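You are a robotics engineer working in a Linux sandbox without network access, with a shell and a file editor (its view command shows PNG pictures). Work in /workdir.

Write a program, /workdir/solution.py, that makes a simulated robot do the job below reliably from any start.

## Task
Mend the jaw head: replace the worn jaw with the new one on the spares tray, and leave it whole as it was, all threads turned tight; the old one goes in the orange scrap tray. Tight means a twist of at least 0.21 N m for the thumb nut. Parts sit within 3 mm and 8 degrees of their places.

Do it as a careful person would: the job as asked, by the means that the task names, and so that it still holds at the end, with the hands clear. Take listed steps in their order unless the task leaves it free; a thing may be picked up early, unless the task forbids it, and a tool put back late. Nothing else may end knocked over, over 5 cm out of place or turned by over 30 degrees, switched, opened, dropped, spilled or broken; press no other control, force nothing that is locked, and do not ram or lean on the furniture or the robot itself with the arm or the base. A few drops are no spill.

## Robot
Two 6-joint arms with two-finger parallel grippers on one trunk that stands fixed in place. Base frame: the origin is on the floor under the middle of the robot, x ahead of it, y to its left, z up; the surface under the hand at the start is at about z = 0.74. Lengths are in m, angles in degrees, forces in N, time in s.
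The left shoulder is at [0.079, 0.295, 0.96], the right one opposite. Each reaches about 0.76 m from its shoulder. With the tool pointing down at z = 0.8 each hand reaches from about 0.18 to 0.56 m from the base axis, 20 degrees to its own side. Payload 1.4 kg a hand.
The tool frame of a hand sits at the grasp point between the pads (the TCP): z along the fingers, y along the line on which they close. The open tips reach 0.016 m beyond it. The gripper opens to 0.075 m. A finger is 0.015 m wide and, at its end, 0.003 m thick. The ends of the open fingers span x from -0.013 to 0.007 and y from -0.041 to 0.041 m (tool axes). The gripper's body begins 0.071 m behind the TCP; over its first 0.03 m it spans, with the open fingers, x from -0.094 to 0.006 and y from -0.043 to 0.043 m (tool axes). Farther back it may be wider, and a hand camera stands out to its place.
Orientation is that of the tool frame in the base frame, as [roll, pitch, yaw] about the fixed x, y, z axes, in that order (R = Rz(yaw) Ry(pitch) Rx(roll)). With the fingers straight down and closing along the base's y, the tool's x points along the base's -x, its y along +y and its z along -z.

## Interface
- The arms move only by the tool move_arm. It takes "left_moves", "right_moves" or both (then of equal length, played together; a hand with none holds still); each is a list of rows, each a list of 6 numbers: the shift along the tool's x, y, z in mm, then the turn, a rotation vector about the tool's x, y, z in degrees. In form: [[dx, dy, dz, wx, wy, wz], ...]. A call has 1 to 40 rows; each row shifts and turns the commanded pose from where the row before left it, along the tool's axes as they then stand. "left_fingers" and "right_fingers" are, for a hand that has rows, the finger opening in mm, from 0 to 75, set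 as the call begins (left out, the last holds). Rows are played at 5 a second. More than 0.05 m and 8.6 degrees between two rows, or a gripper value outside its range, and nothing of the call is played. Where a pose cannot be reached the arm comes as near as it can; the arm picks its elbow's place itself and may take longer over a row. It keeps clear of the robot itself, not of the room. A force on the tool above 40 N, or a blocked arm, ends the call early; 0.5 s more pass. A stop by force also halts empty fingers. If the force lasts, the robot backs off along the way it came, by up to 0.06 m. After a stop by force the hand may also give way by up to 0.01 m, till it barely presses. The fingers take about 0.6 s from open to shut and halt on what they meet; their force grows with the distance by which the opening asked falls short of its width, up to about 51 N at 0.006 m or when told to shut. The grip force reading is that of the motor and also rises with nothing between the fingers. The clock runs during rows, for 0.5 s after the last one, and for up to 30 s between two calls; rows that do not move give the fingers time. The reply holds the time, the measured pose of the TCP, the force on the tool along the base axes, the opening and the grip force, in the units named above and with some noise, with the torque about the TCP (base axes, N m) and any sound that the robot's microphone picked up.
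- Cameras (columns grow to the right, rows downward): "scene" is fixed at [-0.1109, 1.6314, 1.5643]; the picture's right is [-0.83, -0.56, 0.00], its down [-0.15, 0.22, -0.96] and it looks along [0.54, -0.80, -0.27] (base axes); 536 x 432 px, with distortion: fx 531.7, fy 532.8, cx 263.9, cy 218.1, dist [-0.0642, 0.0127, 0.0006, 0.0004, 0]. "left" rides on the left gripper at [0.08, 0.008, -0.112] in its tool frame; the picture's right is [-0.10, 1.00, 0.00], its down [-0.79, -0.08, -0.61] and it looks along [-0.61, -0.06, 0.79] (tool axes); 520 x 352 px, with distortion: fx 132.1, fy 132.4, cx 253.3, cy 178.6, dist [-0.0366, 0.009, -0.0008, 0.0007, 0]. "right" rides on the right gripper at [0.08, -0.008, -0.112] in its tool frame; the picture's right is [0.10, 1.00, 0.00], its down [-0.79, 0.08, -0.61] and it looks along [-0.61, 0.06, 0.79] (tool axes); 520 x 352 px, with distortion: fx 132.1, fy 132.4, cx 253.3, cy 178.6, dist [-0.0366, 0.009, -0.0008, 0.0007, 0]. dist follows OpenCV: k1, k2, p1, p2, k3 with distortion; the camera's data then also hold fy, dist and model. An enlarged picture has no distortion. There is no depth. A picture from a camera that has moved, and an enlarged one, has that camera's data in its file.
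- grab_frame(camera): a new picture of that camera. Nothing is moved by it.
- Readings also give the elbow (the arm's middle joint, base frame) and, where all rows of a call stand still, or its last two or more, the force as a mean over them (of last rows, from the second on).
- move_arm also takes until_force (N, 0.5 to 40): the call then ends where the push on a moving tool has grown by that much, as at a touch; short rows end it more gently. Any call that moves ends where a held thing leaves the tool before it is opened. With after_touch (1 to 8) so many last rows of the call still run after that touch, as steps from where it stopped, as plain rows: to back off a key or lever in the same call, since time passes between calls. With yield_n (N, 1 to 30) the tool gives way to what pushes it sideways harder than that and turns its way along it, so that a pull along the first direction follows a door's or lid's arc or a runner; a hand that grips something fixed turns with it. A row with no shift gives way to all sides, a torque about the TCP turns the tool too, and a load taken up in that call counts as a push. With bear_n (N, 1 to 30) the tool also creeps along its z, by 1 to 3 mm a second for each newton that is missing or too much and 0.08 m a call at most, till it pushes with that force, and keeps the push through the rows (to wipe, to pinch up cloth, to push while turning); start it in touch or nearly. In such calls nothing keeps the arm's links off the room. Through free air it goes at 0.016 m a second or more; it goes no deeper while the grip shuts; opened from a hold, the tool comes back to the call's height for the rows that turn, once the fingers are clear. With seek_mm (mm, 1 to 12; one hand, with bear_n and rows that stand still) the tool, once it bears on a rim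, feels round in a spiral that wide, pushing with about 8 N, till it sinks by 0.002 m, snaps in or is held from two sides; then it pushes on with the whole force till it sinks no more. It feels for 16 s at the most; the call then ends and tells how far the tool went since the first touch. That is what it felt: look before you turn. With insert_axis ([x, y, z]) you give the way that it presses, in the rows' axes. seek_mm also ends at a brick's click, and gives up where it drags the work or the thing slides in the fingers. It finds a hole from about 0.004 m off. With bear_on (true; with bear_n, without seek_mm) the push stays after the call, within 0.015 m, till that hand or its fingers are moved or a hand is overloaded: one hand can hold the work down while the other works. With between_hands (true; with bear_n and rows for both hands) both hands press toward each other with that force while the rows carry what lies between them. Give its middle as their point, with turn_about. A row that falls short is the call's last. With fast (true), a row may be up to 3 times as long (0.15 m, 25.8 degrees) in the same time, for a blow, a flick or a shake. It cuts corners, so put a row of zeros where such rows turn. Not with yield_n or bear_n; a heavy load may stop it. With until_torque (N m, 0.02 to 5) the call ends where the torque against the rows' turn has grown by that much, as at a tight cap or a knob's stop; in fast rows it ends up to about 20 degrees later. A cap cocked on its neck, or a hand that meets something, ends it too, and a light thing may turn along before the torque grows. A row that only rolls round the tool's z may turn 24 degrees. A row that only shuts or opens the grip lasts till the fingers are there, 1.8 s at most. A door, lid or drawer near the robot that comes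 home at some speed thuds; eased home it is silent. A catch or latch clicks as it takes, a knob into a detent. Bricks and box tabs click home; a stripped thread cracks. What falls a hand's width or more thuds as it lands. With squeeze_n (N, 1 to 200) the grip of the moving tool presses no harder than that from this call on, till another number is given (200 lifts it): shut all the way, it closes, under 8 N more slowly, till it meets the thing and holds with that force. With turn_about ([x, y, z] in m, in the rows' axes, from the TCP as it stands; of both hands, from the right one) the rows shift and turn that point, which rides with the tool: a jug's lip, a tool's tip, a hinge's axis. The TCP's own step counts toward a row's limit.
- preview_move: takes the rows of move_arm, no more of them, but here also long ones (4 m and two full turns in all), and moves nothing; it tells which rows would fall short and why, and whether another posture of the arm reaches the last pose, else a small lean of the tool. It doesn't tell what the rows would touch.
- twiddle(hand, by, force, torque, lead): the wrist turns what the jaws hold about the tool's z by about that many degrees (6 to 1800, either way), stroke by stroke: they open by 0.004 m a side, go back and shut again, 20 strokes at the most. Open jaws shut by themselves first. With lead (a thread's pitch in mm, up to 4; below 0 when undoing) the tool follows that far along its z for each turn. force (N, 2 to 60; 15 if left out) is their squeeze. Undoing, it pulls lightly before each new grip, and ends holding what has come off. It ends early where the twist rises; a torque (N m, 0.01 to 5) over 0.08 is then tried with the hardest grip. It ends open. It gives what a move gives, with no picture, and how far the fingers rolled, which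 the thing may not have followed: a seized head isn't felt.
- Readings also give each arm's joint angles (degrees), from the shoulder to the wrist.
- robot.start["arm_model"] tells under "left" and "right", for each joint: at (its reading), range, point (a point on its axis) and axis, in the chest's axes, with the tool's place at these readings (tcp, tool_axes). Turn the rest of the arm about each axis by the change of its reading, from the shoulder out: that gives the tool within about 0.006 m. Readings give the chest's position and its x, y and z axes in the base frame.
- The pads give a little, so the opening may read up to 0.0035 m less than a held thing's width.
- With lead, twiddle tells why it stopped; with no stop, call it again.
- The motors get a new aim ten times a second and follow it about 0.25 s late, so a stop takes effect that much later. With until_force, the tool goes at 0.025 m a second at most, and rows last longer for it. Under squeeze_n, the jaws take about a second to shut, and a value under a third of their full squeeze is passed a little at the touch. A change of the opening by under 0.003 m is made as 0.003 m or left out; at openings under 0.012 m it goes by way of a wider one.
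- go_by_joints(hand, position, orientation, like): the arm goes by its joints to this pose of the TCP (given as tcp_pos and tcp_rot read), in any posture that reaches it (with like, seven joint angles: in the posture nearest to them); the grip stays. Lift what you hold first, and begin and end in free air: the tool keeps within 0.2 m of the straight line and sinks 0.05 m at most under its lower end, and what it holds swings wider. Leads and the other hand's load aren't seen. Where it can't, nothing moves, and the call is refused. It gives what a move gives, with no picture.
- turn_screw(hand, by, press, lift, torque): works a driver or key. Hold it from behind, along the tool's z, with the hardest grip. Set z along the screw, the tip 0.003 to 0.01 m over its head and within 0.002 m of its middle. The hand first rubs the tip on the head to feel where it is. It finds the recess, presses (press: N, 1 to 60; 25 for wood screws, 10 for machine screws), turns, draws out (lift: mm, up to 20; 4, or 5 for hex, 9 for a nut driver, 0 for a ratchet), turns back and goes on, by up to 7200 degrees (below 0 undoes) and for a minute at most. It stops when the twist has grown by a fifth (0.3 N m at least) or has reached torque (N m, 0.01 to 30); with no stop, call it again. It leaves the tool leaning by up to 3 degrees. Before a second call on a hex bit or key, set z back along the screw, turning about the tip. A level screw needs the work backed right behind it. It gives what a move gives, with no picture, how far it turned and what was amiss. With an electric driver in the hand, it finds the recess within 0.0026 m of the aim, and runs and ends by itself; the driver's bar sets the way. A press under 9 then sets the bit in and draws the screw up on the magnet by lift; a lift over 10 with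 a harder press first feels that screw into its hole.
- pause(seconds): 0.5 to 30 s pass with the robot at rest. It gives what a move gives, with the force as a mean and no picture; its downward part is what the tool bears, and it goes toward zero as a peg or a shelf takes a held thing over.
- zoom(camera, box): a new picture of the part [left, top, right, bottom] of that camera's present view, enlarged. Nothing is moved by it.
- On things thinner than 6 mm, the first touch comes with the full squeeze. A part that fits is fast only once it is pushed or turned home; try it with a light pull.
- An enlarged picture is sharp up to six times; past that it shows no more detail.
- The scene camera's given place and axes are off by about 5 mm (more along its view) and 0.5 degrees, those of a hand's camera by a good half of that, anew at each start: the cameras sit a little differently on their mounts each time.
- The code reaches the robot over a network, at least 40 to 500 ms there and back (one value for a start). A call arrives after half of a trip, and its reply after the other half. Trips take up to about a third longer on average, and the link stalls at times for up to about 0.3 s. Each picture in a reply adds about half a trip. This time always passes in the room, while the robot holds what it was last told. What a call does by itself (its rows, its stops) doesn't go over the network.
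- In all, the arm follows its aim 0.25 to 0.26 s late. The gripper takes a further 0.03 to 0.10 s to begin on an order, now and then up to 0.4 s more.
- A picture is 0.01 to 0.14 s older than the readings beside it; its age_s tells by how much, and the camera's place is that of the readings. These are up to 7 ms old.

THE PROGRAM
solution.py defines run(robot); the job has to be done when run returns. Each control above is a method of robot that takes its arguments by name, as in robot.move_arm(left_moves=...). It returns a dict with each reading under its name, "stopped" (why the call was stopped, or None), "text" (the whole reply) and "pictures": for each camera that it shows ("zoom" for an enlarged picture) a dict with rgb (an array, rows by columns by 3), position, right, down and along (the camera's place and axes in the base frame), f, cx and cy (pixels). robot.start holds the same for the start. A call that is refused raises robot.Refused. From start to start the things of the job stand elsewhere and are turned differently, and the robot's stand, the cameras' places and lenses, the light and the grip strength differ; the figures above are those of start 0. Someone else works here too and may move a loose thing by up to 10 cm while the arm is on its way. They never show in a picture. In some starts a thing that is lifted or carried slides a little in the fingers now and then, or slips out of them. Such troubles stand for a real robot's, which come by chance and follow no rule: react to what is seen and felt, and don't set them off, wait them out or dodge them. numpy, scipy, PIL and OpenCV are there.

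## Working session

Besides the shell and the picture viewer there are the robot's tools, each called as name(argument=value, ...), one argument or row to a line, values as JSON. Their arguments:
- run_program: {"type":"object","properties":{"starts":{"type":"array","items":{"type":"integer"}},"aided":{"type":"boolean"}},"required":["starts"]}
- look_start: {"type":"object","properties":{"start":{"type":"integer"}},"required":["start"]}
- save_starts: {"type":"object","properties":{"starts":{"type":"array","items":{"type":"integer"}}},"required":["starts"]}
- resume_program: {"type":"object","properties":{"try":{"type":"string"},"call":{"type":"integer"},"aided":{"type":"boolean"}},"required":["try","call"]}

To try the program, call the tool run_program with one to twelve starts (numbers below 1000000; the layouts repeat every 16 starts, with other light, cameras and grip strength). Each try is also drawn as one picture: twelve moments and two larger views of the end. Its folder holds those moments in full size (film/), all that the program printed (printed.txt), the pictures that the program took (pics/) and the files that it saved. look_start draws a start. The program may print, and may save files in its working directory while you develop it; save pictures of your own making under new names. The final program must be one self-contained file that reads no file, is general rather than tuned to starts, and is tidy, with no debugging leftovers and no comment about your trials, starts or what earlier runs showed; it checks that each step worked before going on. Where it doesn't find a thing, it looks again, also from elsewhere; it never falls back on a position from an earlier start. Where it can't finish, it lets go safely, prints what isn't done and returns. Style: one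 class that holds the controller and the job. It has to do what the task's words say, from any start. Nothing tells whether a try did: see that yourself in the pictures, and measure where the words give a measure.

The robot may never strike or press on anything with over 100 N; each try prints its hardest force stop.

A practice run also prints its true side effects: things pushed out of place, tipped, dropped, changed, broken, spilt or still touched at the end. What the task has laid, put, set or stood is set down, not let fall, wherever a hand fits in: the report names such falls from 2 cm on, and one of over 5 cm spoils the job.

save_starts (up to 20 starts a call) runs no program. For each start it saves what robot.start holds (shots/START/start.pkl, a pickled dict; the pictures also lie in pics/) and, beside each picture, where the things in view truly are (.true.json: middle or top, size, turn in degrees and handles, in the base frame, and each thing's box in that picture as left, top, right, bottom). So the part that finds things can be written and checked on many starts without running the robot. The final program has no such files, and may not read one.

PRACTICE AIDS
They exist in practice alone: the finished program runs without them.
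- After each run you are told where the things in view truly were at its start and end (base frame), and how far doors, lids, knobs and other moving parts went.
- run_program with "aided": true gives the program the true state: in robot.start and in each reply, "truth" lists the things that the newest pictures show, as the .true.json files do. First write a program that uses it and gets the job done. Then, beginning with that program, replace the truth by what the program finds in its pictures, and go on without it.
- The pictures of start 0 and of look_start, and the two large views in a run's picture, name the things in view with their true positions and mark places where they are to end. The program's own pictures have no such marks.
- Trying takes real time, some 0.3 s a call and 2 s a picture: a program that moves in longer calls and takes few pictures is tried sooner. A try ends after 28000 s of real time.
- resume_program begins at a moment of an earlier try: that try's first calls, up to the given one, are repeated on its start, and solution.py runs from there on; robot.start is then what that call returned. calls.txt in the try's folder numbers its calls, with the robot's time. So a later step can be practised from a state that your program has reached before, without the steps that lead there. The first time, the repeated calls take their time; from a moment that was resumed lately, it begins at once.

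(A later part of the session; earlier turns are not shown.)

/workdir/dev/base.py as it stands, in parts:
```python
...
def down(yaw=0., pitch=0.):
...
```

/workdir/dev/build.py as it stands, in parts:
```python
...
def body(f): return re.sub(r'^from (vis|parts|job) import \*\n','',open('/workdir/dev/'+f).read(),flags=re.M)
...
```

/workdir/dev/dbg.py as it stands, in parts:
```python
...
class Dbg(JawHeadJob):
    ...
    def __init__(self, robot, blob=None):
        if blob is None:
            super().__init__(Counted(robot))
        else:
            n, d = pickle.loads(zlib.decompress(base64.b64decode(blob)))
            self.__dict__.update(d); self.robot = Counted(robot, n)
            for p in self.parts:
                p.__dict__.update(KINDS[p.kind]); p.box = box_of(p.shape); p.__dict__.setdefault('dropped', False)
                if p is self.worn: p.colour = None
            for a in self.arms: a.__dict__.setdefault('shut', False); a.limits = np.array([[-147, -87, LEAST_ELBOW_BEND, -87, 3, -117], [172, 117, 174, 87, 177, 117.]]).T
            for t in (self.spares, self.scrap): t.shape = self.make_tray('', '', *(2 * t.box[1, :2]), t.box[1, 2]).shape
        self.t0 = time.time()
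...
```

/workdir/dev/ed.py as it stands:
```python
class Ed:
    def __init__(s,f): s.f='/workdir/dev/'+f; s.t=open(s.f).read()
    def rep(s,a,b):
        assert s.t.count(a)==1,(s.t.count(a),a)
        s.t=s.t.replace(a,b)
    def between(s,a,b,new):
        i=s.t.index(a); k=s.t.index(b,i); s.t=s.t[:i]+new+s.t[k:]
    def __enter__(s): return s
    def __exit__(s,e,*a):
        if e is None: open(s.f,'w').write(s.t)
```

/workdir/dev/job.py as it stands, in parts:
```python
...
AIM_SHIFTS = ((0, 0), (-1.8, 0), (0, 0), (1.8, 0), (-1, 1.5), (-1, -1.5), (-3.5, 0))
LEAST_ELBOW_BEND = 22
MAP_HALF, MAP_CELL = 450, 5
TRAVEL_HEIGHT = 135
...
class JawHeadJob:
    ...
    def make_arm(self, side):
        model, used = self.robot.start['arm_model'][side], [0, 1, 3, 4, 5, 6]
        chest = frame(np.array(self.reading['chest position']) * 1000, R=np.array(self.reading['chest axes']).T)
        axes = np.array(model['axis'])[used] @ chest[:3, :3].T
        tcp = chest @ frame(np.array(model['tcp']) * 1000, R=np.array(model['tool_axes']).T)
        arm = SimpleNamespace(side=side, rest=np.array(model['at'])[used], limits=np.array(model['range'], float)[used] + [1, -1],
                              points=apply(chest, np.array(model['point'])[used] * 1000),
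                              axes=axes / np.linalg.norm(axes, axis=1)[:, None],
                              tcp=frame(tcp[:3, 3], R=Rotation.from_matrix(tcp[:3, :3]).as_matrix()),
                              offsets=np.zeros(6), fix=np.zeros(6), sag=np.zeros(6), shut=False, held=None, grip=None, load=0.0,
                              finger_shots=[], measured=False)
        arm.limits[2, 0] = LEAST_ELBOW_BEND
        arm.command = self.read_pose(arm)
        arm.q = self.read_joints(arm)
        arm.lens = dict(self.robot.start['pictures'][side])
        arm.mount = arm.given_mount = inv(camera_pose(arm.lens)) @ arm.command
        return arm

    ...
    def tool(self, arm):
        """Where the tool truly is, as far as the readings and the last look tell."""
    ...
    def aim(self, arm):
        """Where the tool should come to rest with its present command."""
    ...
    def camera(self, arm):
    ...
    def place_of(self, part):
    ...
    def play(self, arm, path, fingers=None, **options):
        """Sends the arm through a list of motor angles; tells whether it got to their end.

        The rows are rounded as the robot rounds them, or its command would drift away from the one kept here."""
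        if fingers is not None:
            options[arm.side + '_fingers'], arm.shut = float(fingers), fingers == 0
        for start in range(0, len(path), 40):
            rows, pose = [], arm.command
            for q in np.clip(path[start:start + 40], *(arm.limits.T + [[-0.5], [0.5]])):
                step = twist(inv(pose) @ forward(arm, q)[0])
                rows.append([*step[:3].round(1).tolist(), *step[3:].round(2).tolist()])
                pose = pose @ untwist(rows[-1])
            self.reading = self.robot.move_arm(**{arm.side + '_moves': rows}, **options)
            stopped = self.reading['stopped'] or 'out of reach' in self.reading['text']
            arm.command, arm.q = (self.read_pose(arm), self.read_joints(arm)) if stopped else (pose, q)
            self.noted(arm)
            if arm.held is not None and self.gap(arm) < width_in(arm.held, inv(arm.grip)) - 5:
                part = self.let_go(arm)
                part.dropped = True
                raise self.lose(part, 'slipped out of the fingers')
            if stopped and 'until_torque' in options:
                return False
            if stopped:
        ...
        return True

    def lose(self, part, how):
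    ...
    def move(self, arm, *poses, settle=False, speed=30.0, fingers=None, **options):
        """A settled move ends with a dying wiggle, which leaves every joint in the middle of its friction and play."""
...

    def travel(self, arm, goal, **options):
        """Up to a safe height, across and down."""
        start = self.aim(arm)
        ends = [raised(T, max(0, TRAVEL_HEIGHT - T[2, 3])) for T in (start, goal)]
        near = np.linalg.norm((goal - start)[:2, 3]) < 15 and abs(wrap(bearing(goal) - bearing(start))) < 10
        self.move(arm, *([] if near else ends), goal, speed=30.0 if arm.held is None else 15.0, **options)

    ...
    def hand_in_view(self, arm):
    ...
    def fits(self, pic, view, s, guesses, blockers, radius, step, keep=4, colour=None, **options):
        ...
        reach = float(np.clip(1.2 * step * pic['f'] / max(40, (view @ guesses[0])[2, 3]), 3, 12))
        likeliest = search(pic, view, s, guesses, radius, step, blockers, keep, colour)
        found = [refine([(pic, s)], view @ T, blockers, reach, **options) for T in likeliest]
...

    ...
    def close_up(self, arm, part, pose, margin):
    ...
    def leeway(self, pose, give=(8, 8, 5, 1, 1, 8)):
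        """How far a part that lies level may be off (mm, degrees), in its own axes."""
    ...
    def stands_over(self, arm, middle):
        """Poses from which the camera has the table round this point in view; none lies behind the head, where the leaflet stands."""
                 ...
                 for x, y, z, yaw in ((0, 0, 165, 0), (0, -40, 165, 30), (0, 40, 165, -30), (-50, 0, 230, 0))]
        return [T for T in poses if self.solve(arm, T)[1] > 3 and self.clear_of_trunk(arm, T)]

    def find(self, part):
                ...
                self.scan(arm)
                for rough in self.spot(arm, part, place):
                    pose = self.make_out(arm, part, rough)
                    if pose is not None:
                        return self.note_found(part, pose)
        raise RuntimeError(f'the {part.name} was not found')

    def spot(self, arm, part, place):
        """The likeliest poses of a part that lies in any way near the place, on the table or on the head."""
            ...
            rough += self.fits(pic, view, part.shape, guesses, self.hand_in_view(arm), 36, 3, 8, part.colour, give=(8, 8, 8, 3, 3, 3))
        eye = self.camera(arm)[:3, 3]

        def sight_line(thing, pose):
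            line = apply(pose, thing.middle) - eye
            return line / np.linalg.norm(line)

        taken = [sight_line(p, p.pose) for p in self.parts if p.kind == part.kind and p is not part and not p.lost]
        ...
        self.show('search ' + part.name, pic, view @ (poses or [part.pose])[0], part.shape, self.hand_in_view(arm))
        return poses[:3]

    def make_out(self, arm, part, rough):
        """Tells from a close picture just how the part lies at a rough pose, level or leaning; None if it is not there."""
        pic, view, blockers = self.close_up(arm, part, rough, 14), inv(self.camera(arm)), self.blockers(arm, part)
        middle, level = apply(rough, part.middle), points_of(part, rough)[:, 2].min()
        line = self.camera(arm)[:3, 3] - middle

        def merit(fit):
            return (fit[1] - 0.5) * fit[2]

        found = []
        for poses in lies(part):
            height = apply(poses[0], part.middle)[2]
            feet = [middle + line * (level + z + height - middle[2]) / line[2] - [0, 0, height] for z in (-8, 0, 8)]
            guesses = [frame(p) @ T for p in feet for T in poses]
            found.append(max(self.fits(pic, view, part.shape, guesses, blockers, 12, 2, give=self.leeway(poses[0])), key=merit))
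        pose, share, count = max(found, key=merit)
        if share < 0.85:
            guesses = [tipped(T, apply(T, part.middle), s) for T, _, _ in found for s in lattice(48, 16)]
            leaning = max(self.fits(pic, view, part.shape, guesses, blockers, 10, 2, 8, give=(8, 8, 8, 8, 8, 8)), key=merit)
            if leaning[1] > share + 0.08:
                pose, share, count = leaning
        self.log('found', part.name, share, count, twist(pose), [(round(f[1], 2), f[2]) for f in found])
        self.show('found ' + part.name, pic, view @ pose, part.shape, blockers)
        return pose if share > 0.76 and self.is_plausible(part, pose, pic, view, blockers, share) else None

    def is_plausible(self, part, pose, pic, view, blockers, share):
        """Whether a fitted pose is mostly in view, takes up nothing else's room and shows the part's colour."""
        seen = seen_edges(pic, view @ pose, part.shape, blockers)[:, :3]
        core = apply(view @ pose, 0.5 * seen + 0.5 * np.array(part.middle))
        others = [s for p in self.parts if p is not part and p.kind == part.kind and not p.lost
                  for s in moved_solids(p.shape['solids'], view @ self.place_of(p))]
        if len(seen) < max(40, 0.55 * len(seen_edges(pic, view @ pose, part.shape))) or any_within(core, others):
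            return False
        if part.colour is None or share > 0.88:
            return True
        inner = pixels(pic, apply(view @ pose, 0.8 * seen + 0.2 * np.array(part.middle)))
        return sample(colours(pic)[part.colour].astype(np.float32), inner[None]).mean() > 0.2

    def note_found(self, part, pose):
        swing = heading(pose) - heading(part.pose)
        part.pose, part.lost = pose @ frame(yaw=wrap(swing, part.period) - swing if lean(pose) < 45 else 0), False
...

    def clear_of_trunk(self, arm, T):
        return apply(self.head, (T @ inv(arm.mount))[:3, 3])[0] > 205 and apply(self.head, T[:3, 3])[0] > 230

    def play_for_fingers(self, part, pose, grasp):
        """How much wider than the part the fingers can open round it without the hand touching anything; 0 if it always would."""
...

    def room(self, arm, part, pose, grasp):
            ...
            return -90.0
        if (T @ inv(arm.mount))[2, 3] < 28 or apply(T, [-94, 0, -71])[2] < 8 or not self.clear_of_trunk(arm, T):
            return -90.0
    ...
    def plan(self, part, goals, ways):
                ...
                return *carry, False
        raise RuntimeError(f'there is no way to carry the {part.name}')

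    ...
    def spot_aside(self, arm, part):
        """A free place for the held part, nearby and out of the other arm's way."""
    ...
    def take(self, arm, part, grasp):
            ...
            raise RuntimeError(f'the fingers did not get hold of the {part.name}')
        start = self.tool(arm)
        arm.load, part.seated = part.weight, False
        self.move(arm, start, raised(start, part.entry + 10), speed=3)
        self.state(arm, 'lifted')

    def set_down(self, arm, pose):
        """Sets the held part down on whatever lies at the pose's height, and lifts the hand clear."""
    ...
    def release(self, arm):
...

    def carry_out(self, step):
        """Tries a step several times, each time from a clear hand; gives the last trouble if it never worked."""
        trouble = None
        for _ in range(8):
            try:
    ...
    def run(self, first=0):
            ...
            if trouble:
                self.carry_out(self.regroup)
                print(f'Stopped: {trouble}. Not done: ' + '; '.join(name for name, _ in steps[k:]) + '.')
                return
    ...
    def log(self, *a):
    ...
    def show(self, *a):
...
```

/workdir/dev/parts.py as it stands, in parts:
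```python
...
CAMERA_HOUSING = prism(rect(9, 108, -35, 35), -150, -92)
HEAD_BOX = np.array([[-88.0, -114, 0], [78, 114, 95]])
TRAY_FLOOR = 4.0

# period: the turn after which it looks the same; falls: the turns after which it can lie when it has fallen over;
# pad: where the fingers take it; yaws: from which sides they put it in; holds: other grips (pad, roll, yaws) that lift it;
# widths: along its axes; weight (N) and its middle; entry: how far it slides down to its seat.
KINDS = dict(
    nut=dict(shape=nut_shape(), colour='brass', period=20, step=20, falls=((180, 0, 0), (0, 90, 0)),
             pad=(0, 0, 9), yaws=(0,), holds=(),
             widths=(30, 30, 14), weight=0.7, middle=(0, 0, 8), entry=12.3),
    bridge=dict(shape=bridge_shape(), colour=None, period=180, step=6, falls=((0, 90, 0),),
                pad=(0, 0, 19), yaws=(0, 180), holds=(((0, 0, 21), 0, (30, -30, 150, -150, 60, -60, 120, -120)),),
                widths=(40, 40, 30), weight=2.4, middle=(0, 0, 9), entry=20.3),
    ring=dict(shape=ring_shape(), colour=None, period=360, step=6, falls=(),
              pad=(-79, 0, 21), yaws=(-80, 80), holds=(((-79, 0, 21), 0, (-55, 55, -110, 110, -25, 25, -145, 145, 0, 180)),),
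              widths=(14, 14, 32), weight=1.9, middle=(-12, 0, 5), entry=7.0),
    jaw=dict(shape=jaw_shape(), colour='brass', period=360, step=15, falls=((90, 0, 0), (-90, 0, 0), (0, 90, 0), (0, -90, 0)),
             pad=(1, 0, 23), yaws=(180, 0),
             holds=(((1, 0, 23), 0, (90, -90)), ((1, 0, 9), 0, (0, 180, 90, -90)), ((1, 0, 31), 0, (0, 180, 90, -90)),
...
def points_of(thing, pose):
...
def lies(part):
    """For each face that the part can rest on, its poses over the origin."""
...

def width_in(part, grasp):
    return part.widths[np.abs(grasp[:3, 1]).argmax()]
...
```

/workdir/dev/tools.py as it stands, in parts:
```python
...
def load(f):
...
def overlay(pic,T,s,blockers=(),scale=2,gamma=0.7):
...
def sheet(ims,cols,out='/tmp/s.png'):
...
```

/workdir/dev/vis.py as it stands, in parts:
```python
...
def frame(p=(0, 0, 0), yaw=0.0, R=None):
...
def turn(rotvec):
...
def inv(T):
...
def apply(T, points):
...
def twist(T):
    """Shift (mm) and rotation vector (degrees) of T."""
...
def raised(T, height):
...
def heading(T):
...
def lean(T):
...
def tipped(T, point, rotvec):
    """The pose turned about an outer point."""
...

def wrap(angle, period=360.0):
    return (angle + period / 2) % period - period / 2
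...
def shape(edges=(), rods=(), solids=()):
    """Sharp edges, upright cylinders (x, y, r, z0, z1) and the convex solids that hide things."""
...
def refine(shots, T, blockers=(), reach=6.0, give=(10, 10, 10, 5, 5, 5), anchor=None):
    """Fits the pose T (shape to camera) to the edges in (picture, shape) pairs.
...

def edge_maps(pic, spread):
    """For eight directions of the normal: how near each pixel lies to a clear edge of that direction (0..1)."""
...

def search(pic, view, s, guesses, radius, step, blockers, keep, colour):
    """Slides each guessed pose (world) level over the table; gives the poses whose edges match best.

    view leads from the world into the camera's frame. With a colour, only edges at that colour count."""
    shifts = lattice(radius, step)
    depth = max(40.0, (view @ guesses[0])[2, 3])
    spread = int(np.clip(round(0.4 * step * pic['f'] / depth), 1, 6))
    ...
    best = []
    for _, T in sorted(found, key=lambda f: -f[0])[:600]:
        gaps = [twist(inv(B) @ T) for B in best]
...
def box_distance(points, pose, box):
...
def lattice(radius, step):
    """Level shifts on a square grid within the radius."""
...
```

```bash
cd /workdir && cat > /tmp/t3.py <<'E'
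import sys; sys.path.insert(0,'/workdir/dev')
from trunk import *
D=[d for d in D if d[1][2]<140]
bad=np.array([d[3] for d in D]); short=np.array([d[4] for d in D])
Ts=np.array([d[2] for d in D])
def clear(x):
    X0,Z0=x[:2]; c=[]
    for s in x[2:].reshape(-1,4):
        P=Ts[:,:3,:3]@s[:3]+Ts[:,:3,3]
        a,b=P[:,0]-X0,P[:,2]-Z0
        c.append(np.hypot(np.maximum(a,0),np.maximum(b,0))+np.minimum(np.maximum(a,b),0)-s[3])
    return np.min(c,axis=0)
rng=np.random.default_rng(0); best=[]
for k in range(40):
    x0=np.r_[rng.uniform(120,200),rng.uniform(850,960),-44,0,-131,70,80,0,-112,30,0,0,-50,40]+np.r_[0,0,rng.normal(0,20,12)]
    f=lambda x: np.r_[np.where(bad,np.maximum(0,clear(x)+3)*2,np.maximum(0,3-clear(x))),(x-x0)*0.01]
    r=least_squares(f,x0,loss='soft_l1',f_scale=3); c=clear(r.x)
    best.append((r.cost,((c>0)&bad).sum(),((c<0)&~bad).sum(),c[bad].max(),r.x))
for b in sorted(best,key=lambda b:b[0])[:5]: print(b[:4],b[4].round())
print(len(D),bad.sum())
E
python3 /tmp/t3.py | tail -6
```

```text
(np.float64(28.039288549739613), np.int64(0), np.int64(2), np.float64(-1.595227197868006)) [188. 867. -44.   3. -87.  47. 142.   5. -92. -37. -21. -11. -39.  33.]
(np.float64(28.336878395692167), np.int64(0), np.int64(2), np.float64(-1.594773508443211)) [188. 867. -44.   3. -87.  47. 142.   5. -92. -37. -21. -11. -39.  33.]
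(np.float64(28.403678366985904), np.int64(0), np.int64(2), np.float64(-1.5972283030211827)) [188. 867. -44.   3. -87.  47. 142.   5. -92. -37. -21. -11. -39.  33.]
(np.float64(29.52973947049621), np.int64(0), np.int64(2), np.float64(-1.6651025879421297)) [183. 863. -35. -64. -99.  12. 143.   5. -93. -32. -42.   3. -86.  54.]
(np.float64(33.74847329747459), np.int64(0), np.int64(3), np.float64(-1.7109288039320845)) [185. 865. -51. -87. -52. -17. 133.   3. -95. -29. -43.   3. -87.  50.]
704 70
```

```bash
cd /workdir && cp dev/job.py dev/job_019.py && cp dev/vis.py dev/vis_019.py && cp dev/parts.py dev/parts_019.py
cd dev && python3 - <<'E'
from ed import Ed
with Ed('vis.py') as e:
    e.rep('''def search(pic, view, s, guesses, radius, step, blockers, keep, colour):
    """Slides each guessed pose (world) level over the table; gives the poses whose edges match best.

    view leads from the world into the camera's frame. With a colour, only edges at that colour count."""
    shifts = lattice(radius, step)
''','''def shrunk(pic, scale):
    rgb = cv2.resize(pic['rgb'], None, fx=scale, fy=scale, interpolation=cv2.INTER_AREA)
    return dict(rgb=rgb, f=pic['f'] * scale, cx=(pic['cx'] + .5) * scale - .5, cy=(pic['cy'] + .5) * scale - .5)

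def search(pic, view, s, guesses, shifts, step, blockers, keep, colour):
    """Shifts each guessed pose (world) about; gives the poses whose edges match best.

    view leads from the world into the camera's frame. With a colour, only edges at that colour count."""
''')
with Ed('job.py') as e:
    e.rep("likeliest = search(pic, view, s, guesses, radius, step, blockers, keep, colour)","likeliest = search(pic, view, s, guesses, lattice(radius, step), step, blockers, keep, colour)")
E
cat > gen.py <<'E'
import sys,glob,time; sys.path.insert(0,'/workdir/dev')
from tools import *
def merit(f): return (f[1]-0.5)*f[2]
def attitudes(part,most):
    return [turn(v)@frame(yaw=a)@frame(-np.array(part.middle,float)) for v in lattice(most,20) for a in range(0,part.period,20)]
def general(pic,view,part,middle,hand,blockers,px=36,keep=30,div=7,colour=True,zs=None,log=False):
    eye=inv(view)[:3,3]; size=np.linalg.norm(part.shape['edges'][:,:3]-part.middle,axis=1).max()
    line=middle-eye
    zs=np.arange(8,111,17) if zs is None else zs
    depth=np.linalg.norm(line)
    slides=np.array([line*((z-middle[2])/line[2]) for z in zs])
    step=size/div
    shifts=(lattice(size/2,step)[:,None]+slides).reshape(-1,3)
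    small=shrunk(pic,min(1,px*depth/size/pic['f']))
    most=dict(nut=180,jaw=180,ring=60,bridge=100)[part.kind]
    t=time.time()
    L=search(small,view,part.shape,[frame(middle)@A for A in attitudes(part,most)],shifts,step,hand,keep,part.colour if colour else None)
    t1=time.time()
    give=(10,10,10,10,10,10)
    F=sorted([refine([(small,part.shape)],view@T,blockers,5,give) for T in L],key=merit,reverse=True)
    G=sorted([refine([(pic,part.shape)],T,blockers,7,give) for T,_,_ in F[:10]],key=merit,reverse=True)
    if log: print('   t',round(t1-t,1),round(time.time()-t1,1),[(round(f[1],2),f[2]) for f in F[:5]],[(round(f[1],2),f[2]) for f in G[:5]])
    return [(inv(view)@T,s,c) for T,s,c in G]
def part_of(kind): return SimpleNamespace(kind=kind,**KINDS[kind])
if __name__=='__main__':
    ims=[]
    for n,kind in (('019_start20/d037','nut'),('019_start20/d041','nut'),('019_start20/d036','nut'),('019_start20/d132','nut')):
        d=load(glob.glob('/workdir/runs/%s*.pkl'%n)[0]); view=inv(d['cams']['left']); part=part_of(kind); pic=d['pic']
        P=np.array([(260-pic['cx'])/pic['f'],(176-pic['cy'])/pic['f'],1]); ray=inv(view)[:3,:3]@P; eye=inv(view)[:3,3]
        middle=eye+ray*(45-eye[2])/ray[2]
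        G=general(pic,view,part,middle,d['blockers'][:5],d['blockers'],log=True)
        print(n,apply(G[0][0],part.middle),lean(G[0][0]),G[0][1:]); ims.append(overlay(pic,view@G[0][0],part.shape,d['blockers'],1.5))
    sheet(ims,2)
E
python3 gen.py
```

```text
   t 0.4 0.4 [(0.93, 84), (0.73, 85), (0.79, 62), (0.74, 73), (0.69, 90)] [(0.93, 85), (0.93, 84), (0.87, 61), (0.72, 85), (0.71, 89)]
019_start20/d037 [ 4.63 67.15 89.67] 45.181066477090155 (0.9294117647058824, 85)
   t 0.3 0.4 [(0.99, 82), (0.87, 79), (0.79, 73), (0.84, 55), (0.93, 41)] [(0.93, 83), (0.84, 81), (0.96, 56), (0.79, 73), (0.75, 77)]
019_start20/d041 [ 5.5  66.63 88.11] 48.395983157384755 (0.927710843373494, 83)
   t 0.4 0.2 [(0.63, 71), (0.81, 31), (0.9, 21), (0.94, 16), (0.88, 17)] [(1.0, 16), (0.71, 35), (0.81, 21), (0.88, 17), (0.83, 18)]
019_start20/d036 [19.83 -7.59 75.75] 55.927888938566426 (1.0, 16)
   t 0.4 0.3 [(0.92, 83), (0.88, 76), (0.73, 70), (0.69, 49), (0.62, 64)] [(0.9, 78), (0.81, 80), (0.69, 72), (0.75, 52), (0.7, 64)]
019_start20/d132 [ 4.78 68.66 89.22] 45.83385564590971 (0.8974358974358975, 78)
```

View /tmp/s.png

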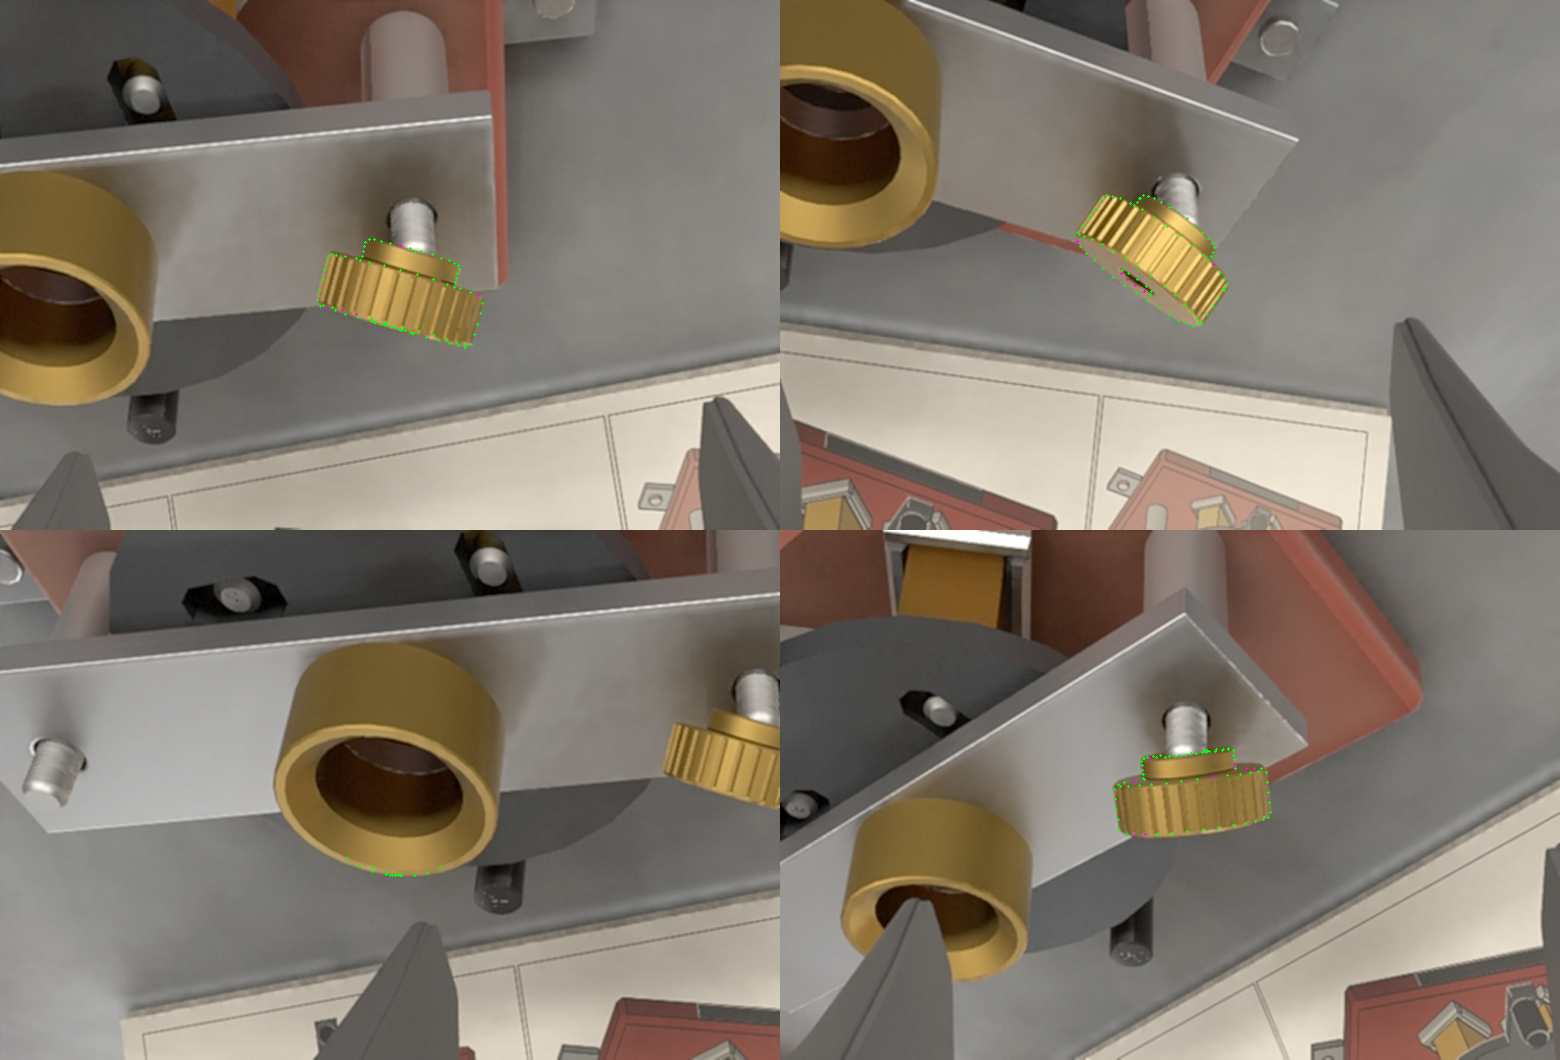

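```bash
cd /workdir/dev && cat > gen_test.py <<'E'
from gen import *
import random
random.seed(int(sys.argv[2])); rng=np.random.default_rng(1)
kind=sys.argv[1]; pat=dict(nut='thumb_nut_?',jaw='[nw]*_jaw',ring='cam_ring',bridge='funnel_bridge')[kind]
files=glob.glob('/workdir/runs/01[89]_*/d???_%s.pkl'%pat)+3*glob.glob('/workdir/runs/01[89]_*/d???_found_%s.pkl'%pat)*(kind!='nut'); random.shuffle(files)
ok=n=0
for f in files:
    d=load(f); pic=d['pic']; part=part_of(kind)
    if 'worn' in f: part.colour=None
    side=min(d['cams'],key=lambda s: np.linalg.norm(d['cams'][s][:3,3]-np.array([0,0,0]))) 
    side=min(d['cams'],key=lambda s: abs((d['cams'][s]@d['T'])[2,3]-40)+np.linalg.norm((d['cams'][s]@d['T'])[:2,3])*0.01)
    T0,s0,c0=refine([(pic,part.shape)],d['T'],d['blockers'],2)
    if s0<0.8 or c0<45: continue
    view=inv(d['cams'][side]); true=inv(view)@T0; size=np.linalg.norm(part.shape['edges'][:,:3]-part.middle,axis=1).max()
    m=apply(true,part.middle); eye=inv(view)[:3,3]; off=rng.normal(0,size/6,3)*[1,1,0]
    k=rng.uniform(-.15,.15); middle=m+off+(m-eye)*k
    dz=abs(m[2]-eye[2])
    t=time.time(); G=general(pic,view,part,middle,d['blockers'][:5],d['blockers'],zs=middle[2]+dz*np.arange(-.24,.25,.08),**eval(sys.argv[4] if len(sys.argv)>4 else '{}'))
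    e=np.linalg.norm(apply(G[0][0],part.middle)-m); a=np.degrees(np.arccos(np.clip(G[0][0][:3,2]@true[:3,2],-1,1)))
    if kind!='nut': a=max(a,abs(wrap(heading(inv(true)@G[0][0]),part.period)))
    good=e<5 and a<8; ok+=good; n+=1
    if not good: print(f[14:],(round(s0,2),c0),'->',(round(G[0][1],2),G[0][2]),round(e,1),round(a),round(time.time()-t,1),flush=True)
    if n>=int(sys.argv[3]): break
print(kind,ok,'of',n,'t',round(time.time()-t,1))
E
export OMP_NUM_THREADS=1 OPENBLAS_NUM_THREADS=1; (python3 gen_test.py nut 1 30; python3 gen_test.py ring 1 15;  python3 gen_test.py bridge 1 15) > /tmp/a.txt 2>&1 & python3 gen_test.py jaw 1 20 > /tmp/b.txt 2>&1; wait; cat /tmp/a.txt /tmp/b.txt
```

```text
nut 30 of 30 t 0.7
018_start9/d100_cam_ring.pkl (0.91, 265) -> (0.56, 233) 39.0 149 1.5
019_start12/d097_cam_ring.pkl (0.96, 264) -> (0.85, 227) 17.0 90 1.4
ring 13 of 15 t 1.6
019_start22/d053_funnel_bridge.pkl (0.99, 227) -> (0.88, 170) 34.4 53 1.4
019_start14/d113_funnel_bridge.pkl (0.9, 211) -> (0.77, 191) 34.8 60 1.6
019_start14/d127_funnel_bridge.pkl (0.92, 218) -> (0.78, 181) 67.1 40 1.6
bridge 12 of 15 t 1.6
019_start19/d074_new_jaw.pkl (0.88, 115) -> (0.76, 78) 57.0 125 4.6
019_start18/d079_new_jaw.pkl (0.94, 77) -> (0.8, 76) 0.1 179 5.0
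019_start19/d084_new_jaw.pkl (0.91, 67) -> (0.95, 37) 0.1 179 4.2
019_start19/d076_new_jaw.pkl (0.93, 75) -> (0.73, 96) 7.5 180 4.8
018_start9/d062_new_jaw.pkl (0.83, 116) -> (0.73, 107) 37.3 179 4.5
jaw 15 of 20 t 4.5
```

```bash
cd /workdir/dev && export OMP_NUM_THREADS=1 OPENBLAS_NUM_THREADS=1; (for o in "dict(keep=100)" "dict(keep=100,px=50)" "dict(keep=100,px=50,div=10)"; do echo $o; python3 gen_test.py ring 1 20 $o | tail -1;  python3 gen_test.py bridge 1 20 $o | tail -1; done) > /tmp/a.txt 2>&1 & (for o in "dict(keep=100)" "dict(keep=100,px=50)"  "dict(keep=100,colour=False)"; do echo $o; python3 gen_test.py jaw 1 24 $o; done) > /tmp/b.txt 2>&1; wait; cat /tmp/a.txt /tmp/b.txt
```

```text
dict(keep=100)
ring 18 of 20 t 3.6
bridge 19 of 20 t 3.6
dict(keep=100,px=50)
ring 18 of 20 t 3.8
bridge 19 of 20 t 4.1
dict(keep=100,px=50,div=10)
ring 20 of 20 t 4.3
bridge 20 of 20 t 4.6
dict(keep=100)
019_start18/d079_new_jaw.pkl (0.94, 77) -> (0.8, 76) 0.1 179 6.4
019_start19/d076_new_jaw.pkl (0.93, 75) -> (0.75, 95) 7.5 180 6.0
jaw 22 of 24 t 5.9
dict(keep=100,px=50)
019_start18/d079_new_jaw.pkl (0.94, 77) -> (0.8, 76) 0.2 179 6.8
019_start19/d084_new_jaw.pkl (0.91, 67) -> (0.69, 64) 13.7 169 5.8
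019_start19/d076_new_jaw.pkl (0.93, 75) -> (0.88, 67) 2.7 178 6.4
018_start9/d062_new_jaw.pkl (0.83, 116) -> (0.71, 117) 50.9 91 6.1
jaw 20 of 24 t 6.4
dict(keep=100,colour=False)
019_start18/d079_new_jaw.pkl (0.94, 77) -> (0.72, 88) 3.2 171 7.0
019_start19/d084_new_jaw.pkl (0.91, 67) -> (0.65, 81) 33.6 114 6.4
019_start19/d076_new_jaw.pkl (0.93, 75) -> (0.9, 67) 2.8 178 6.6
jaw 21 of 24 t 5.6
```

```bash
cd /workdir/dev && python3 - <<'E'
from ed import Ed
with Ed('vis.py') as e:
    e.rep('''def wrap(angle, period=360.0):''','''def unit(v):
    return v / np.linalg.norm(v)

def wrap(angle, period=360.0):''')
    e.rep('''def edge_maps(pic, spread):''','''def merit(fit):
    """How much speaks for a fit (pose, share, count)."""
    return (fit[1] - 0.5) * fit[2]

def edge_maps(pic, spread):''')
    e.rep("sorted(found, key=lambda f: -f[0])[:600]","sorted(found, key=lambda f: -f[0])[:600 + 20 * keep]")
with Ed('parts.py') as e:
    e.rep('''HEAD_BOX = np''','''HAND_BALLS = (((-44, 0, -87), 47), ((-15, 0, -35), 36), ((80, 0, -112), 10), ((0, 0, 0), 25))
BODY_FRONT, BODY_TOP = 188, 867
HEAD_BOX = np''')
    e.rep("# period: the turn after which it looks the same; falls: the turns after which it can lie when it has fallen over;\n",
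          "# period: the turn after which it looks the same; falls: the turns after which it can lie flat when it has fallen over;\n# steepest: how far it may lean against something;\n")
    e.rep("falls=((180, 0, 0), (0, 90, 0)),","falls=((180, 0, 0), (0, 90, 0)), steepest=180,")
    e.rep("falls=((0, 90, 0),),","falls=((0, 90, 0),), steepest=100,")
    e.rep("falls=(),","falls=(), steepest=80,")
    e.rep("(0, -90, 0)),\n             pad=(1, 0, 23)","(0, -90, 0)), steepest=180,\n             pad=(1, 0, 23)")
    e.rep('''def width_in(part''','''def attitudes(part):
    """Poses, with the part's middle at the origin, that cover all the ways in which it may lean."""
    return [turn(v) @ frame(yaw=a) @ frame(-np.array(part.middle)) for v in lattice(part.steepest, 20) for a in range(0, part.period, 20)]


def lookalikes(part, pose):
    """The pose turned end for end and by quarters, which changes the part's outline little."""
    return [pose @ tipped(np.eye(4), part.middle, [0, a, 0]) @ tipped(np.eye(4), part.middle, [0, 0, b]) for a in (0, 90, 180, 270) for b in (0, 180)]


def alike(part, A, B):
    swing = inv(A) @ B
    near = np.linalg.norm(apply(A, part.middle) - apply(B, part.middle)) < 6
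    return near and lean(swing) < 12 and abs(wrap(heading(swing), part.period)) < 12


def width_in(part''')
with Ed('job.py') as e:
    e.rep("LEAST_ELBOW_BEND = 22\n","ELBOW_RANGE = (22, 140)\n")
    e.rep("arm.limits[2, 0] = LEAST_ELBOW_BEND","arm.limits[2] = ELBOW_RANGE")
    e.rep("            if stopped and 'until_torque' in options:","            if stopped and ('until_torque' in options or 'until_force' in options):")
    e.rep('''    def travel(self, arm, goal, **options):
        """Up to a safe height, across and down."""
        start = self.aim(arm)
        ends = [raised(T, max(0, TRAVEL_HEIGHT - T[2, 3])) for T in (start, goal)]
''','''    def aloft(self, T):
        """The pose lifted until the fingers clear the head and the hand clears the robot's body."""
        return raised(T, max(0, TRAVEL_HEIGHT - T[2, 3], TRAVEL_HEIGHT + 60 - apply(T, HAND_BALLS[0][0])[2]))

    def travel(self, arm, goal, **options):
        """Up to a safe height, across and down."""
        start = self.aim(arm)
        ends = [self.aloft(T) for T in (start, goal)]
''')
    e.rep("self.clear_of_trunk(arm, T)]","self.clear_of_body(T)]")
    e.rep("or not self.clear_of_trunk(arm, T):","or not self.clear_of_body(T):")
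    e.between("    def clear_of_trunk(","    def play_for_fingers",'''    def clear_of_body(self, T):
        """Whether the hand keeps well off the robot's own body, which stands before the table up to chest height."""
        for middle, radius in HAND_BALLS:
            x, _, z = apply(self.head @ T, middle)
            if np.hypot(max(0, x - BODY_FRONT), max(0, z - BODY_TOP)) < radius + 16:
                return False
        return True

''')
    e.rep('''                for rough in self.spot(arm, part, place):
                    pose = self.make_out(arm, part, rough)
                    if pose is not None:
                        return self.note_found(part, pose)
''','''                eye = self.camera(arm)[:3, 3]
                for fits in self.sightings_of(arm, part, place):
                    pose = self.confirm(arm, part, fits, eye)
                    if pose is not None:
                        return self.note_found(part, pose)
''')
    e.rep('''    def spot(self, arm, part, place):''','''    def sightings_of(self, arm, part, place):
        """The things near the place that may be the part, the likeliest first, each as a list of fits."""
        found = []
        for rough in self.spot(arm, part, place):
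            found.append(self.make_out(arm, part, rough))
            if found[-1] and found[-1][0][1] > 0.9:
                break
        return sorted(filter(None, found), key=lambda fits: -merit(fits[0]))[:2]

    def spot(self, arm, part, place):''')
    e.rep('''            line = apply(pose, thing.middle) - eye
            return line / np.linalg.norm(line)
''','''            return unit(apply(pose, thing.middle) - eye)
''')
    e.rep("        return poses[:3]\n","        return poses[:4]\n")
    e.between("    def make_out(","    def is_plausible",'''    def make_out(self, arm, part, rough):
        """The fits that a close picture allows for a part seen about at the rough pose, the best first."""
        pic, view, blockers = self.close_up(arm, part, rough, 10 + part.box[1, 1] / 3), inv(self.camera(arm)), self.blockers(arm, part)
        middle, level = apply(rough, part.middle), points_of(part, rough)[:, 2].min()
        line = self.camera(arm)[:3, 3] - middle
        found = []
        for poses in lies(part):
            height = apply(poses[0], part.middle)[2]
            feet = [middle + line * (level + z + height - middle[2]) / line[2] - [0, 0, height] for z in (-8, 0, 8)]
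            guesses = [frame(p) @ T for p in feet for T in poses]
            found.append(max(self.fits(pic, view, part.shape, guesses, blockers, 12, 2, give=self.leeway(poses[0])), key=merit))
        if max(found, key=merit)[1] < 0.9:
            found += [(T, share - 0.04, count) for T, share, count in self.leaning_fits(arm, pic, part, middle)]
        fits = []
        for pose, share, count in sorted(found, key=merit, reverse=True):
            if share > 0.7 and not any(alike(part, pose, f[0]) for f in fits) and self.is_plausible(part, pose, pic, view, blockers, share):
                fits.append((pose, share, count))
        self.log('found', part.name, [(round(f[1], 2), f[2], apply(f[0], part.middle).round(), round(lean(f[0]))) for f in fits[:4]], 'level', [(round(f[1], 2), f[2]) for f in found[:len(part.falls) + 1]])
        self.show('found ' + part.name, pic, view @ max(fits or found, key=merit)[0], part.shape, blockers)
        return fits[:4]

    def leaning_fits(self, arm, pic, part, middle):
        """Fits of a part that may lean in any way and lie at any height on the line of sight through middle."""
        view, blockers, line = inv(self.camera(arm)), self.blockers(arm, part), self.camera(arm)[:3, 3] - middle
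        size = np.linalg.norm(part.shape['edges'][:, :3] - part.middle, axis=1).max()
        slides = [line * (z - middle[2]) / line[2] for z in range(8, 120, 17)]
        slides = np.array(slides[:3] + [d for d in slides[3:] if box_distance(middle + d, np.eye(4), HEAD_BOX) < size])
        small = shrunk(pic, min(1.0, 45 * np.linalg.norm(line) / size / pic['f']))
        shifts, guesses = (lattice(size / 2, size / 10)[:, None] + slides).reshape(-1, 3), [frame(middle) @ T for T in attitudes(part)]
        poses = [view @ T for T in search(small, view, part.shape, guesses, shifts, size / 10, self.hand_in_view(arm), 100, part.colour)]

        def refined(picture, starts, reach):
            return sorted([refine([(picture, part.shape)], T, blockers, reach, np.full(6, 10)) for T in starts], key=merit, reverse=True)

        fits = refined(pic, [f[0] for f in refined(small, poses, 5)[:10]], 7)
        fits += refined(pic, [T for f in fits[:1] for T in lookalikes(part, f[0])], 7)
        return [(inv(view) @ T, share, count) for T, share, count in fits]

    def confirm(self, arm, part, fits, eye):
        """The pose, of those fitted from eye, that a picture from another side bears out best; None if it bears out none."""
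        middle = apply(fits[0][0], part.middle)
        stands = sorted(self.stands_over(arm, middle), key=lambda T: unit((T @ inv(arm.mount))[:3, 3] - middle) @ unit(eye - middle))
        for stand in stands[:2]:
            self.travel(arm, stand, settle=True, fingers=75)
            pic, view, blockers = self.close_up(arm, part, fits[0][0], 16), inv(self.camera(arm)), self.blockers(arm, part)
            guesses = [[frame(unit(eye - middle) * d) @ f[0] for d in (-8, -4, 0, 4, 8)] for f in fits]
            checks = [max(self.fits(pic, view, part.shape, g, blockers, 4, 2, give=(6, 6, 6, 2, 2, 2)), key=merit) for g in guesses]
            first, (pose, share, count) = max(zip(fits, checks), key=lambda pair: merit(pair[0]) + merit(pair[1]))
            self.log('confirm', [(round(f[1], 2), f[2]) for f in checks], twist(pose))
            self.show('confirm ' + part.name, pic, view @ pose, part.shape, blockers)
            if share > 0.7 and share + first[1] > 1.55 and self.is_plausible(part, pose, pic, view, blockers, share):
                return pose
        return None

''')
    e.rep("        raise RuntimeError(f'there is no way to carry the {part.name}')","        raise self.lose(part, 'cannot be carried from where it lies')")
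    e.rep('''        start = self.tool(arm)
        self.move(arm, raised(start, max(0, TRAVEL_HEIGHT - start[2, 3])), speed=8, settle=True)
        if arm.held is not None:
            self.set_down(arm, self.spot_aside(arm, arm.held))
''','''        goal = self.aloft(self.tool(arm))
        if not self.clear_of_body(self.tool(arm)):
            goal = frame(self.head[0, :3] * 50) @ goal
        self.move(arm, goal, speed=8, settle=True)
        if arm.held is not None:
            self.set_down(arm, self.spot_aside(arm, arm.held))

    def unhand(self):
        """Lowers what a hand still holds until it touches, and lets go of it."""
        for arm in self.arms:
            if arm.held is not None:
                depth = points_of(arm.held, self.place_of(arm.held))[:, 2].min() + 15
                self.move(arm, raised(self.aim(arm), -depth), speed=5, until_force=6)
                self.release(arm)
''')
    e.rep('''    def carry_out(self, step):
        """Tries a step several times, each time from a clear hand; gives the last trouble if it never worked."""
        trouble = None
        for _ in range(8):''','''    def carry_out(self, step, tries=8):
        """Tries a step several times, each time from a clear hand; gives the last trouble if it never worked."""
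        trouble = None
        for _ in range(tries):''')
    e.rep("                self.carry_out(self.regroup)\n","                self.carry_out(self.regroup, 2)\n                self.carry_out(self.unhand, 1)\n")
with Ed('dbg.py') as e:
    e.rep("[[-147, -87, LEAST_ELBOW_BEND, -87, 3, -117], [172, 117, 174, 87, 177, 117.]]","[[-147, -87, 22, -87, 3, -117], [172, 117, 140, 87, 177, 117.]]")
E
grep -n "clear_of_trunk\|LEAST_ELBOW" *.py | grep -v "_01[389]\|_old"; cat plansim.py fallsim.py | head -70
```

```text
"""offline check of the planner on a checkpoint before step 2"""
import sys,os; sys.path.insert(0,'/workdir/dev'); os.chdir('/tmp')
from tools import *
import job, base64, zlib, time
exec(open('/workdir/dev/dbg.py').read())
def restore(ck):
    j=Dbg(None,open('/workdir/'+ck).read().split()[1]); j.log=lambda *a:None; return j
def carry(j,part,goals,ways,quiet=False):
    t=time.time(); arm,grasp,pose,last=j.plan(part,goals,ways)
    if not quiet: print(' ',part.name,arm.side,'yaw',round(bearing(grasp)),'tilt',round(tilt_of(grasp)),'world',round(tilt_of(part.pose@grasp)),'to',twist(pose)[[0,1,5]].round(),'lean',round(lean(pose)),'base',apply(j.head,pose[:3,3])[:2].round(),last,'room',round(j.room(arm,part,part.pose,grasp)),'t',round(time.time()-t,1))
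    return arm,grasp,pose,last
def fetch(j,part,goals,ways,quiet=False):
    for k in range(7):
        arm,grasp,pose,last=carry(j,part,goals,ways,quiet); j.active=arm
        if last: return k
        part.pose=resting(part,levelled(pose,part.middle)); part.pose[:2,3]+=apply(pose,part.middle)[:2]
    raise RuntimeError('loop')
def strip(j,quiet=False):
    W=j.worker; j.worn=j.jaws[2]; j.new.seat=j.worn.seat
    for part in (*j.nuts,j.bridge,j.ring):
        if part.kind=='nut':
            out_,tilt,half=j.stroke_plan(part); part.pose=frame(part.pose[:3,3],out_+half); grasp=pointing([0,0,11.5],0,tilt)
        else: _,grasp,_,_=carry(j,part,*j.homing(part),quiet)
        W.grip=inv(grasp); W.held=part; j.tool=lambda a:part.pose@grasp; part.seated=False; t=time.time(); part.pose=j.spot_aside(W,part); W.held=None
        if not quiet: print('   aside',part.name,twist(part.pose)[[0,1,5]].round(),'base',apply(j.head,part.pose[:3,3])[:2].round(),round(time.time()-t,1))
def sim(ck, out):
    j=restore(ck); strip(j)
    _,_,j.worn.pose,_=carry(j,j.worn,j.scrap_places(),j.ways(j.worn,j.arms)); j.worn.seated=False
    fetch(j,j.new,*j.homing(j.new))
    img=Image.fromarray(cv2.resize((j.bare[::-1,::-1]*120).astype(np.uint8),None,fx=3,fy=3,interpolation=cv2.INTER_NEAREST)).convert('RGB'); dr=ImageDraw.Draw(img)
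    px=lambda P:[((450-y)*.6,(450-x)*.6) for x,y,*_ in P]
    dr.point(px(BASE['edges'][:,:3]),fill='red')
    for p in j.things_but(None): dr.point(px(points_of(p,p.pose)),fill='cyan')
    dr.line(px(apply(inv(j.head),[[130,-500,0],[130,500,0]])),fill='red')
    for a in j.arms: (u,v),=px([apply(inv(j.head),a.points[0])]); dr.ellipse([u-5,v-5,u+5,v+5],fill='red')
    out.append(img); j.new.pose=j.new.seat
    for part in (j.ring,j.bridge,*j.nuts): fetch(j,part,*j.homing(part)); part.pose=part.seat
    fetch(j,j.worn,j.scrap_places(),j.ways(j.worn,j.arms))
if __name__=='__main__':
    out=[]
    for ck in sys.argv[1:]:
        print('==',ck)
        try: sim(ck,out)
        except RuntimeError as e: print('FAIL',e)
    sheet(out,4)
import sys; sys.path.insert(0,'/workdir/dev')
from plansim import *
rng=np.random.default_rng(int(sys.argv[2])); 
for trial in range(int(sys.argv[3])):
    j=restore(sys.argv[1]); kind=rng.choice(['nut','nut','jaw','jaw','bridge'])
    if kind=='nut' and rng.random()<.5: part=j.nuts[0]; part.seated=False
    else:
        strip(j,True); part={'nut':j.nuts[1],'jaw':j.new,'bridge':j.bridge}[kind]; j.worn.pose=raised(j.scrap.pose,4)
    L=lies(part); k=rng.integers(1,len(L))
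    while True:
        p=np.r_[rng.uniform(-260,60),rng.uniform(-260,260),0]; T=frame(p,rng.uniform(0,360))@L[k][0]; P=points_of(part,T)
        if apply(j.head,p)[0]>230 and min(box_distance(P,*b).min() for b in [(np.eye(4),HEAD_BOX*[.7,.85,1])]+[(t.pose,t.box) for t in j.things_but(part) if not getattr(t,'seated',0)])>2: break
    part.pose=T; t=time.time()
    try: r=fetch(j,part,*j.homing(part),quiet=len(sys.argv)<5)
    except RuntimeError as e: r='FAIL %s lean %d at %s'%(e,lean(part.pose),part.pose[:2,3].round())
    print(kind,k,p[:2].round(),'base',apply(j.head,p)[:2].round(),'relays',r,'t',round(time.time()-t,1),flush=True)
```

```bash
cd /workdir && export OMP_NUM_THREADS=1 OPENBLAS_NUM_THREADS=1; (python3 dev/plansim.py runs/019_start{12,14,1,16,17,18}/ck_2.txt > /tmp/a.txt 2>&1 &  python3 dev/plansim.py runs/019_start{19,20,21,22,23,24}/ck_2.txt > /tmp/b.txt 2>&1; wait); grep -E "==|FAIL|Error|False" /tmp/a.txt /tmp/b.txt | cut -c11-150; sed -n 1,22p /tmp/b.txt | cut -c1-150
```

```text
:== runs/019_start12/ck_2.txt
:  new jaw right yaw 0 tilt 20 world 21 to [-225. -135.   90.] lean 0 base [293.  -4.] False room 19 t 0.3
:== runs/019_start14/ck_2.txt
:  new jaw right yaw 0 tilt 20 world 21 to [-240. -135.  100.] lean 0 base [292.  -7.] False room 43 t 0.3
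:== runs/019_start1/ck_2.txt
:  new jaw right yaw 0 tilt 20 world 21 to [-240. -135.   90.] lean 0 base [289.  -1.] False room 23 t 0.3
:== runs/019_start16/ck_2.txt
:  new jaw right yaw 0 tilt 20 world 20 to [-240. -195.  100.] lean 0 base [291.  -6.] False room 43 t 0.3
:== runs/019_start17/ck_2.txt
:  new jaw right yaw 0 tilt 20 world 20 to [-240. -135.   80.] lean 0 base [289.   0.] False room 24 t 0.3
:== runs/019_start18/ck_2.txt
:  new jaw right yaw 0 tilt 20 world 21 to [-240. -135.   90.] lean 0 base [285.   1.] False room 40 t 0.3
:== runs/019_start19/ck_2.txt
:  new jaw right yaw 0 tilt -10 world -10 to [-255.  -60.    0.] lean 0 base [306. -70.] False room 17 t 0.3
:== runs/019_start20/ck_2.txt
:  jaw 3 left yaw 180 tilt 20 world 20 to [-180. -270.  150.] lean 0 base [343. -39.] False room 39 t 1.5
:  new jaw right yaw 0 tilt 20 world 21 to [-240. -315.  120.] lean 0 base [282. -84.] False room 37 t 0.3
:== runs/019_start21/ck_2.txt
:  new jaw right yaw 0 tilt 20 world 21 to [-240. -120.   80.] lean 0 base [292.   7.] False room 46 t 0.3
:== runs/019_start22/ck_2.txt
:  new jaw right yaw 0 tilt 20 world 21 to [-240. -135.   90.] lean 0 base [281.  -4.] False room 15 t 0.3
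:== runs/019_start23/ck_2.txt
:  new jaw right yaw 0 tilt 20 world 21 to [-240. -180.   90.] lean 0 base [282.  -4.] False room 40 t 0.3
:== runs/019_start24/ck_2.txt
:  new jaw right yaw 0 tilt 20 world 21 to [-255. -135.  100.] lean 0 base [282.  -4.] False room 41 t 0.3
== runs/019_start19/ck_2.txt
   aside thumb nut 1 [  15. -180.  136.] base [ 413. -346.] 0.1
   aside thumb nut 2 [-120.  165.   78.] base [561.  -6.] 0.8
  funnel bridge right yaw 0 tilt 20 world 20 to [0. 0. 0.] lean 0 base [ 529. -208.] True room 29 t 0.0
   aside funnel bridge [-165.  -30.    0.] base [ 391. -113.] 0.1
  cam ring right yaw 80 tilt 20 world 20 to [0. 0. 0.] lean 0 base [ 529. -208.] True room 46 t 0.0
   aside cam ring [-234.  145.   60.] base [466.  60.] 1.5
  jaw 3 right yaw 180 tilt 20 world 20 to [ 116. -302. -166.] lean 0 base [ 398. -503.] True room 46 t 0.0
  new jaw right yaw 0 tilt -10 world -10 to [-255.  -60.    0.] lean 0 base [306. -70.] False room 17 t 0.3
  new jaw right yaw 180 tilt 20 world 20 to [ -21.  -21. -135.] lean 0 base [ 499. -208.] True room 24 t 0.0
  cam ring right yaw 80 tilt 20 world 20 to [0. 0. 0.] lean 0 base [ 529. -208.] True room 38 t 0.0
  funnel bridge right yaw 0 tilt 20 world 20 to [0. 0. 0.] lean 0 base [ 529. -208.] True room 33 t 0.0
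  thumb nut 1 right yaw -100 tilt 10 world 10 to [  0. -70. 136.] lean 0 base [ 480. -257.] True room 29 t 0.0
  thumb nut 2 right yaw 0 tilt 28 world 28 to [  0.  70. 108.] lean 0 base [ 579. -158.] True room 21 t 0.0
  jaw 3 right yaw 180 tilt 20 world 20 to [ 116. -302. -166.] lean 0 base [ 398. -503.] True room 28 t 0.0
== runs/019_start20/ck_2.txt
   aside thumb nut 1 [   0. -180.   -5.] base [523.  51.] 0.1
   aside thumb nut 2 [  0. 180.  85.] base [523. 411.] 0.0
  funnel bridge left yaw 0 tilt 20 world 20 to [0. 0. 0.] lean 0 base [523. 231.] True room 44 t 0.0
   aside funnel bridge [-90. 225. -60.] base [433. 456.] 0.1
  cam ring left yaw -80 tilt 20 world 20 to [0. 0. 0.] lean 0 base [523. 231.] True room 37 t 0.0
   aside cam ring [-186. -110.  120.] base [337. 122.] 0.1
```

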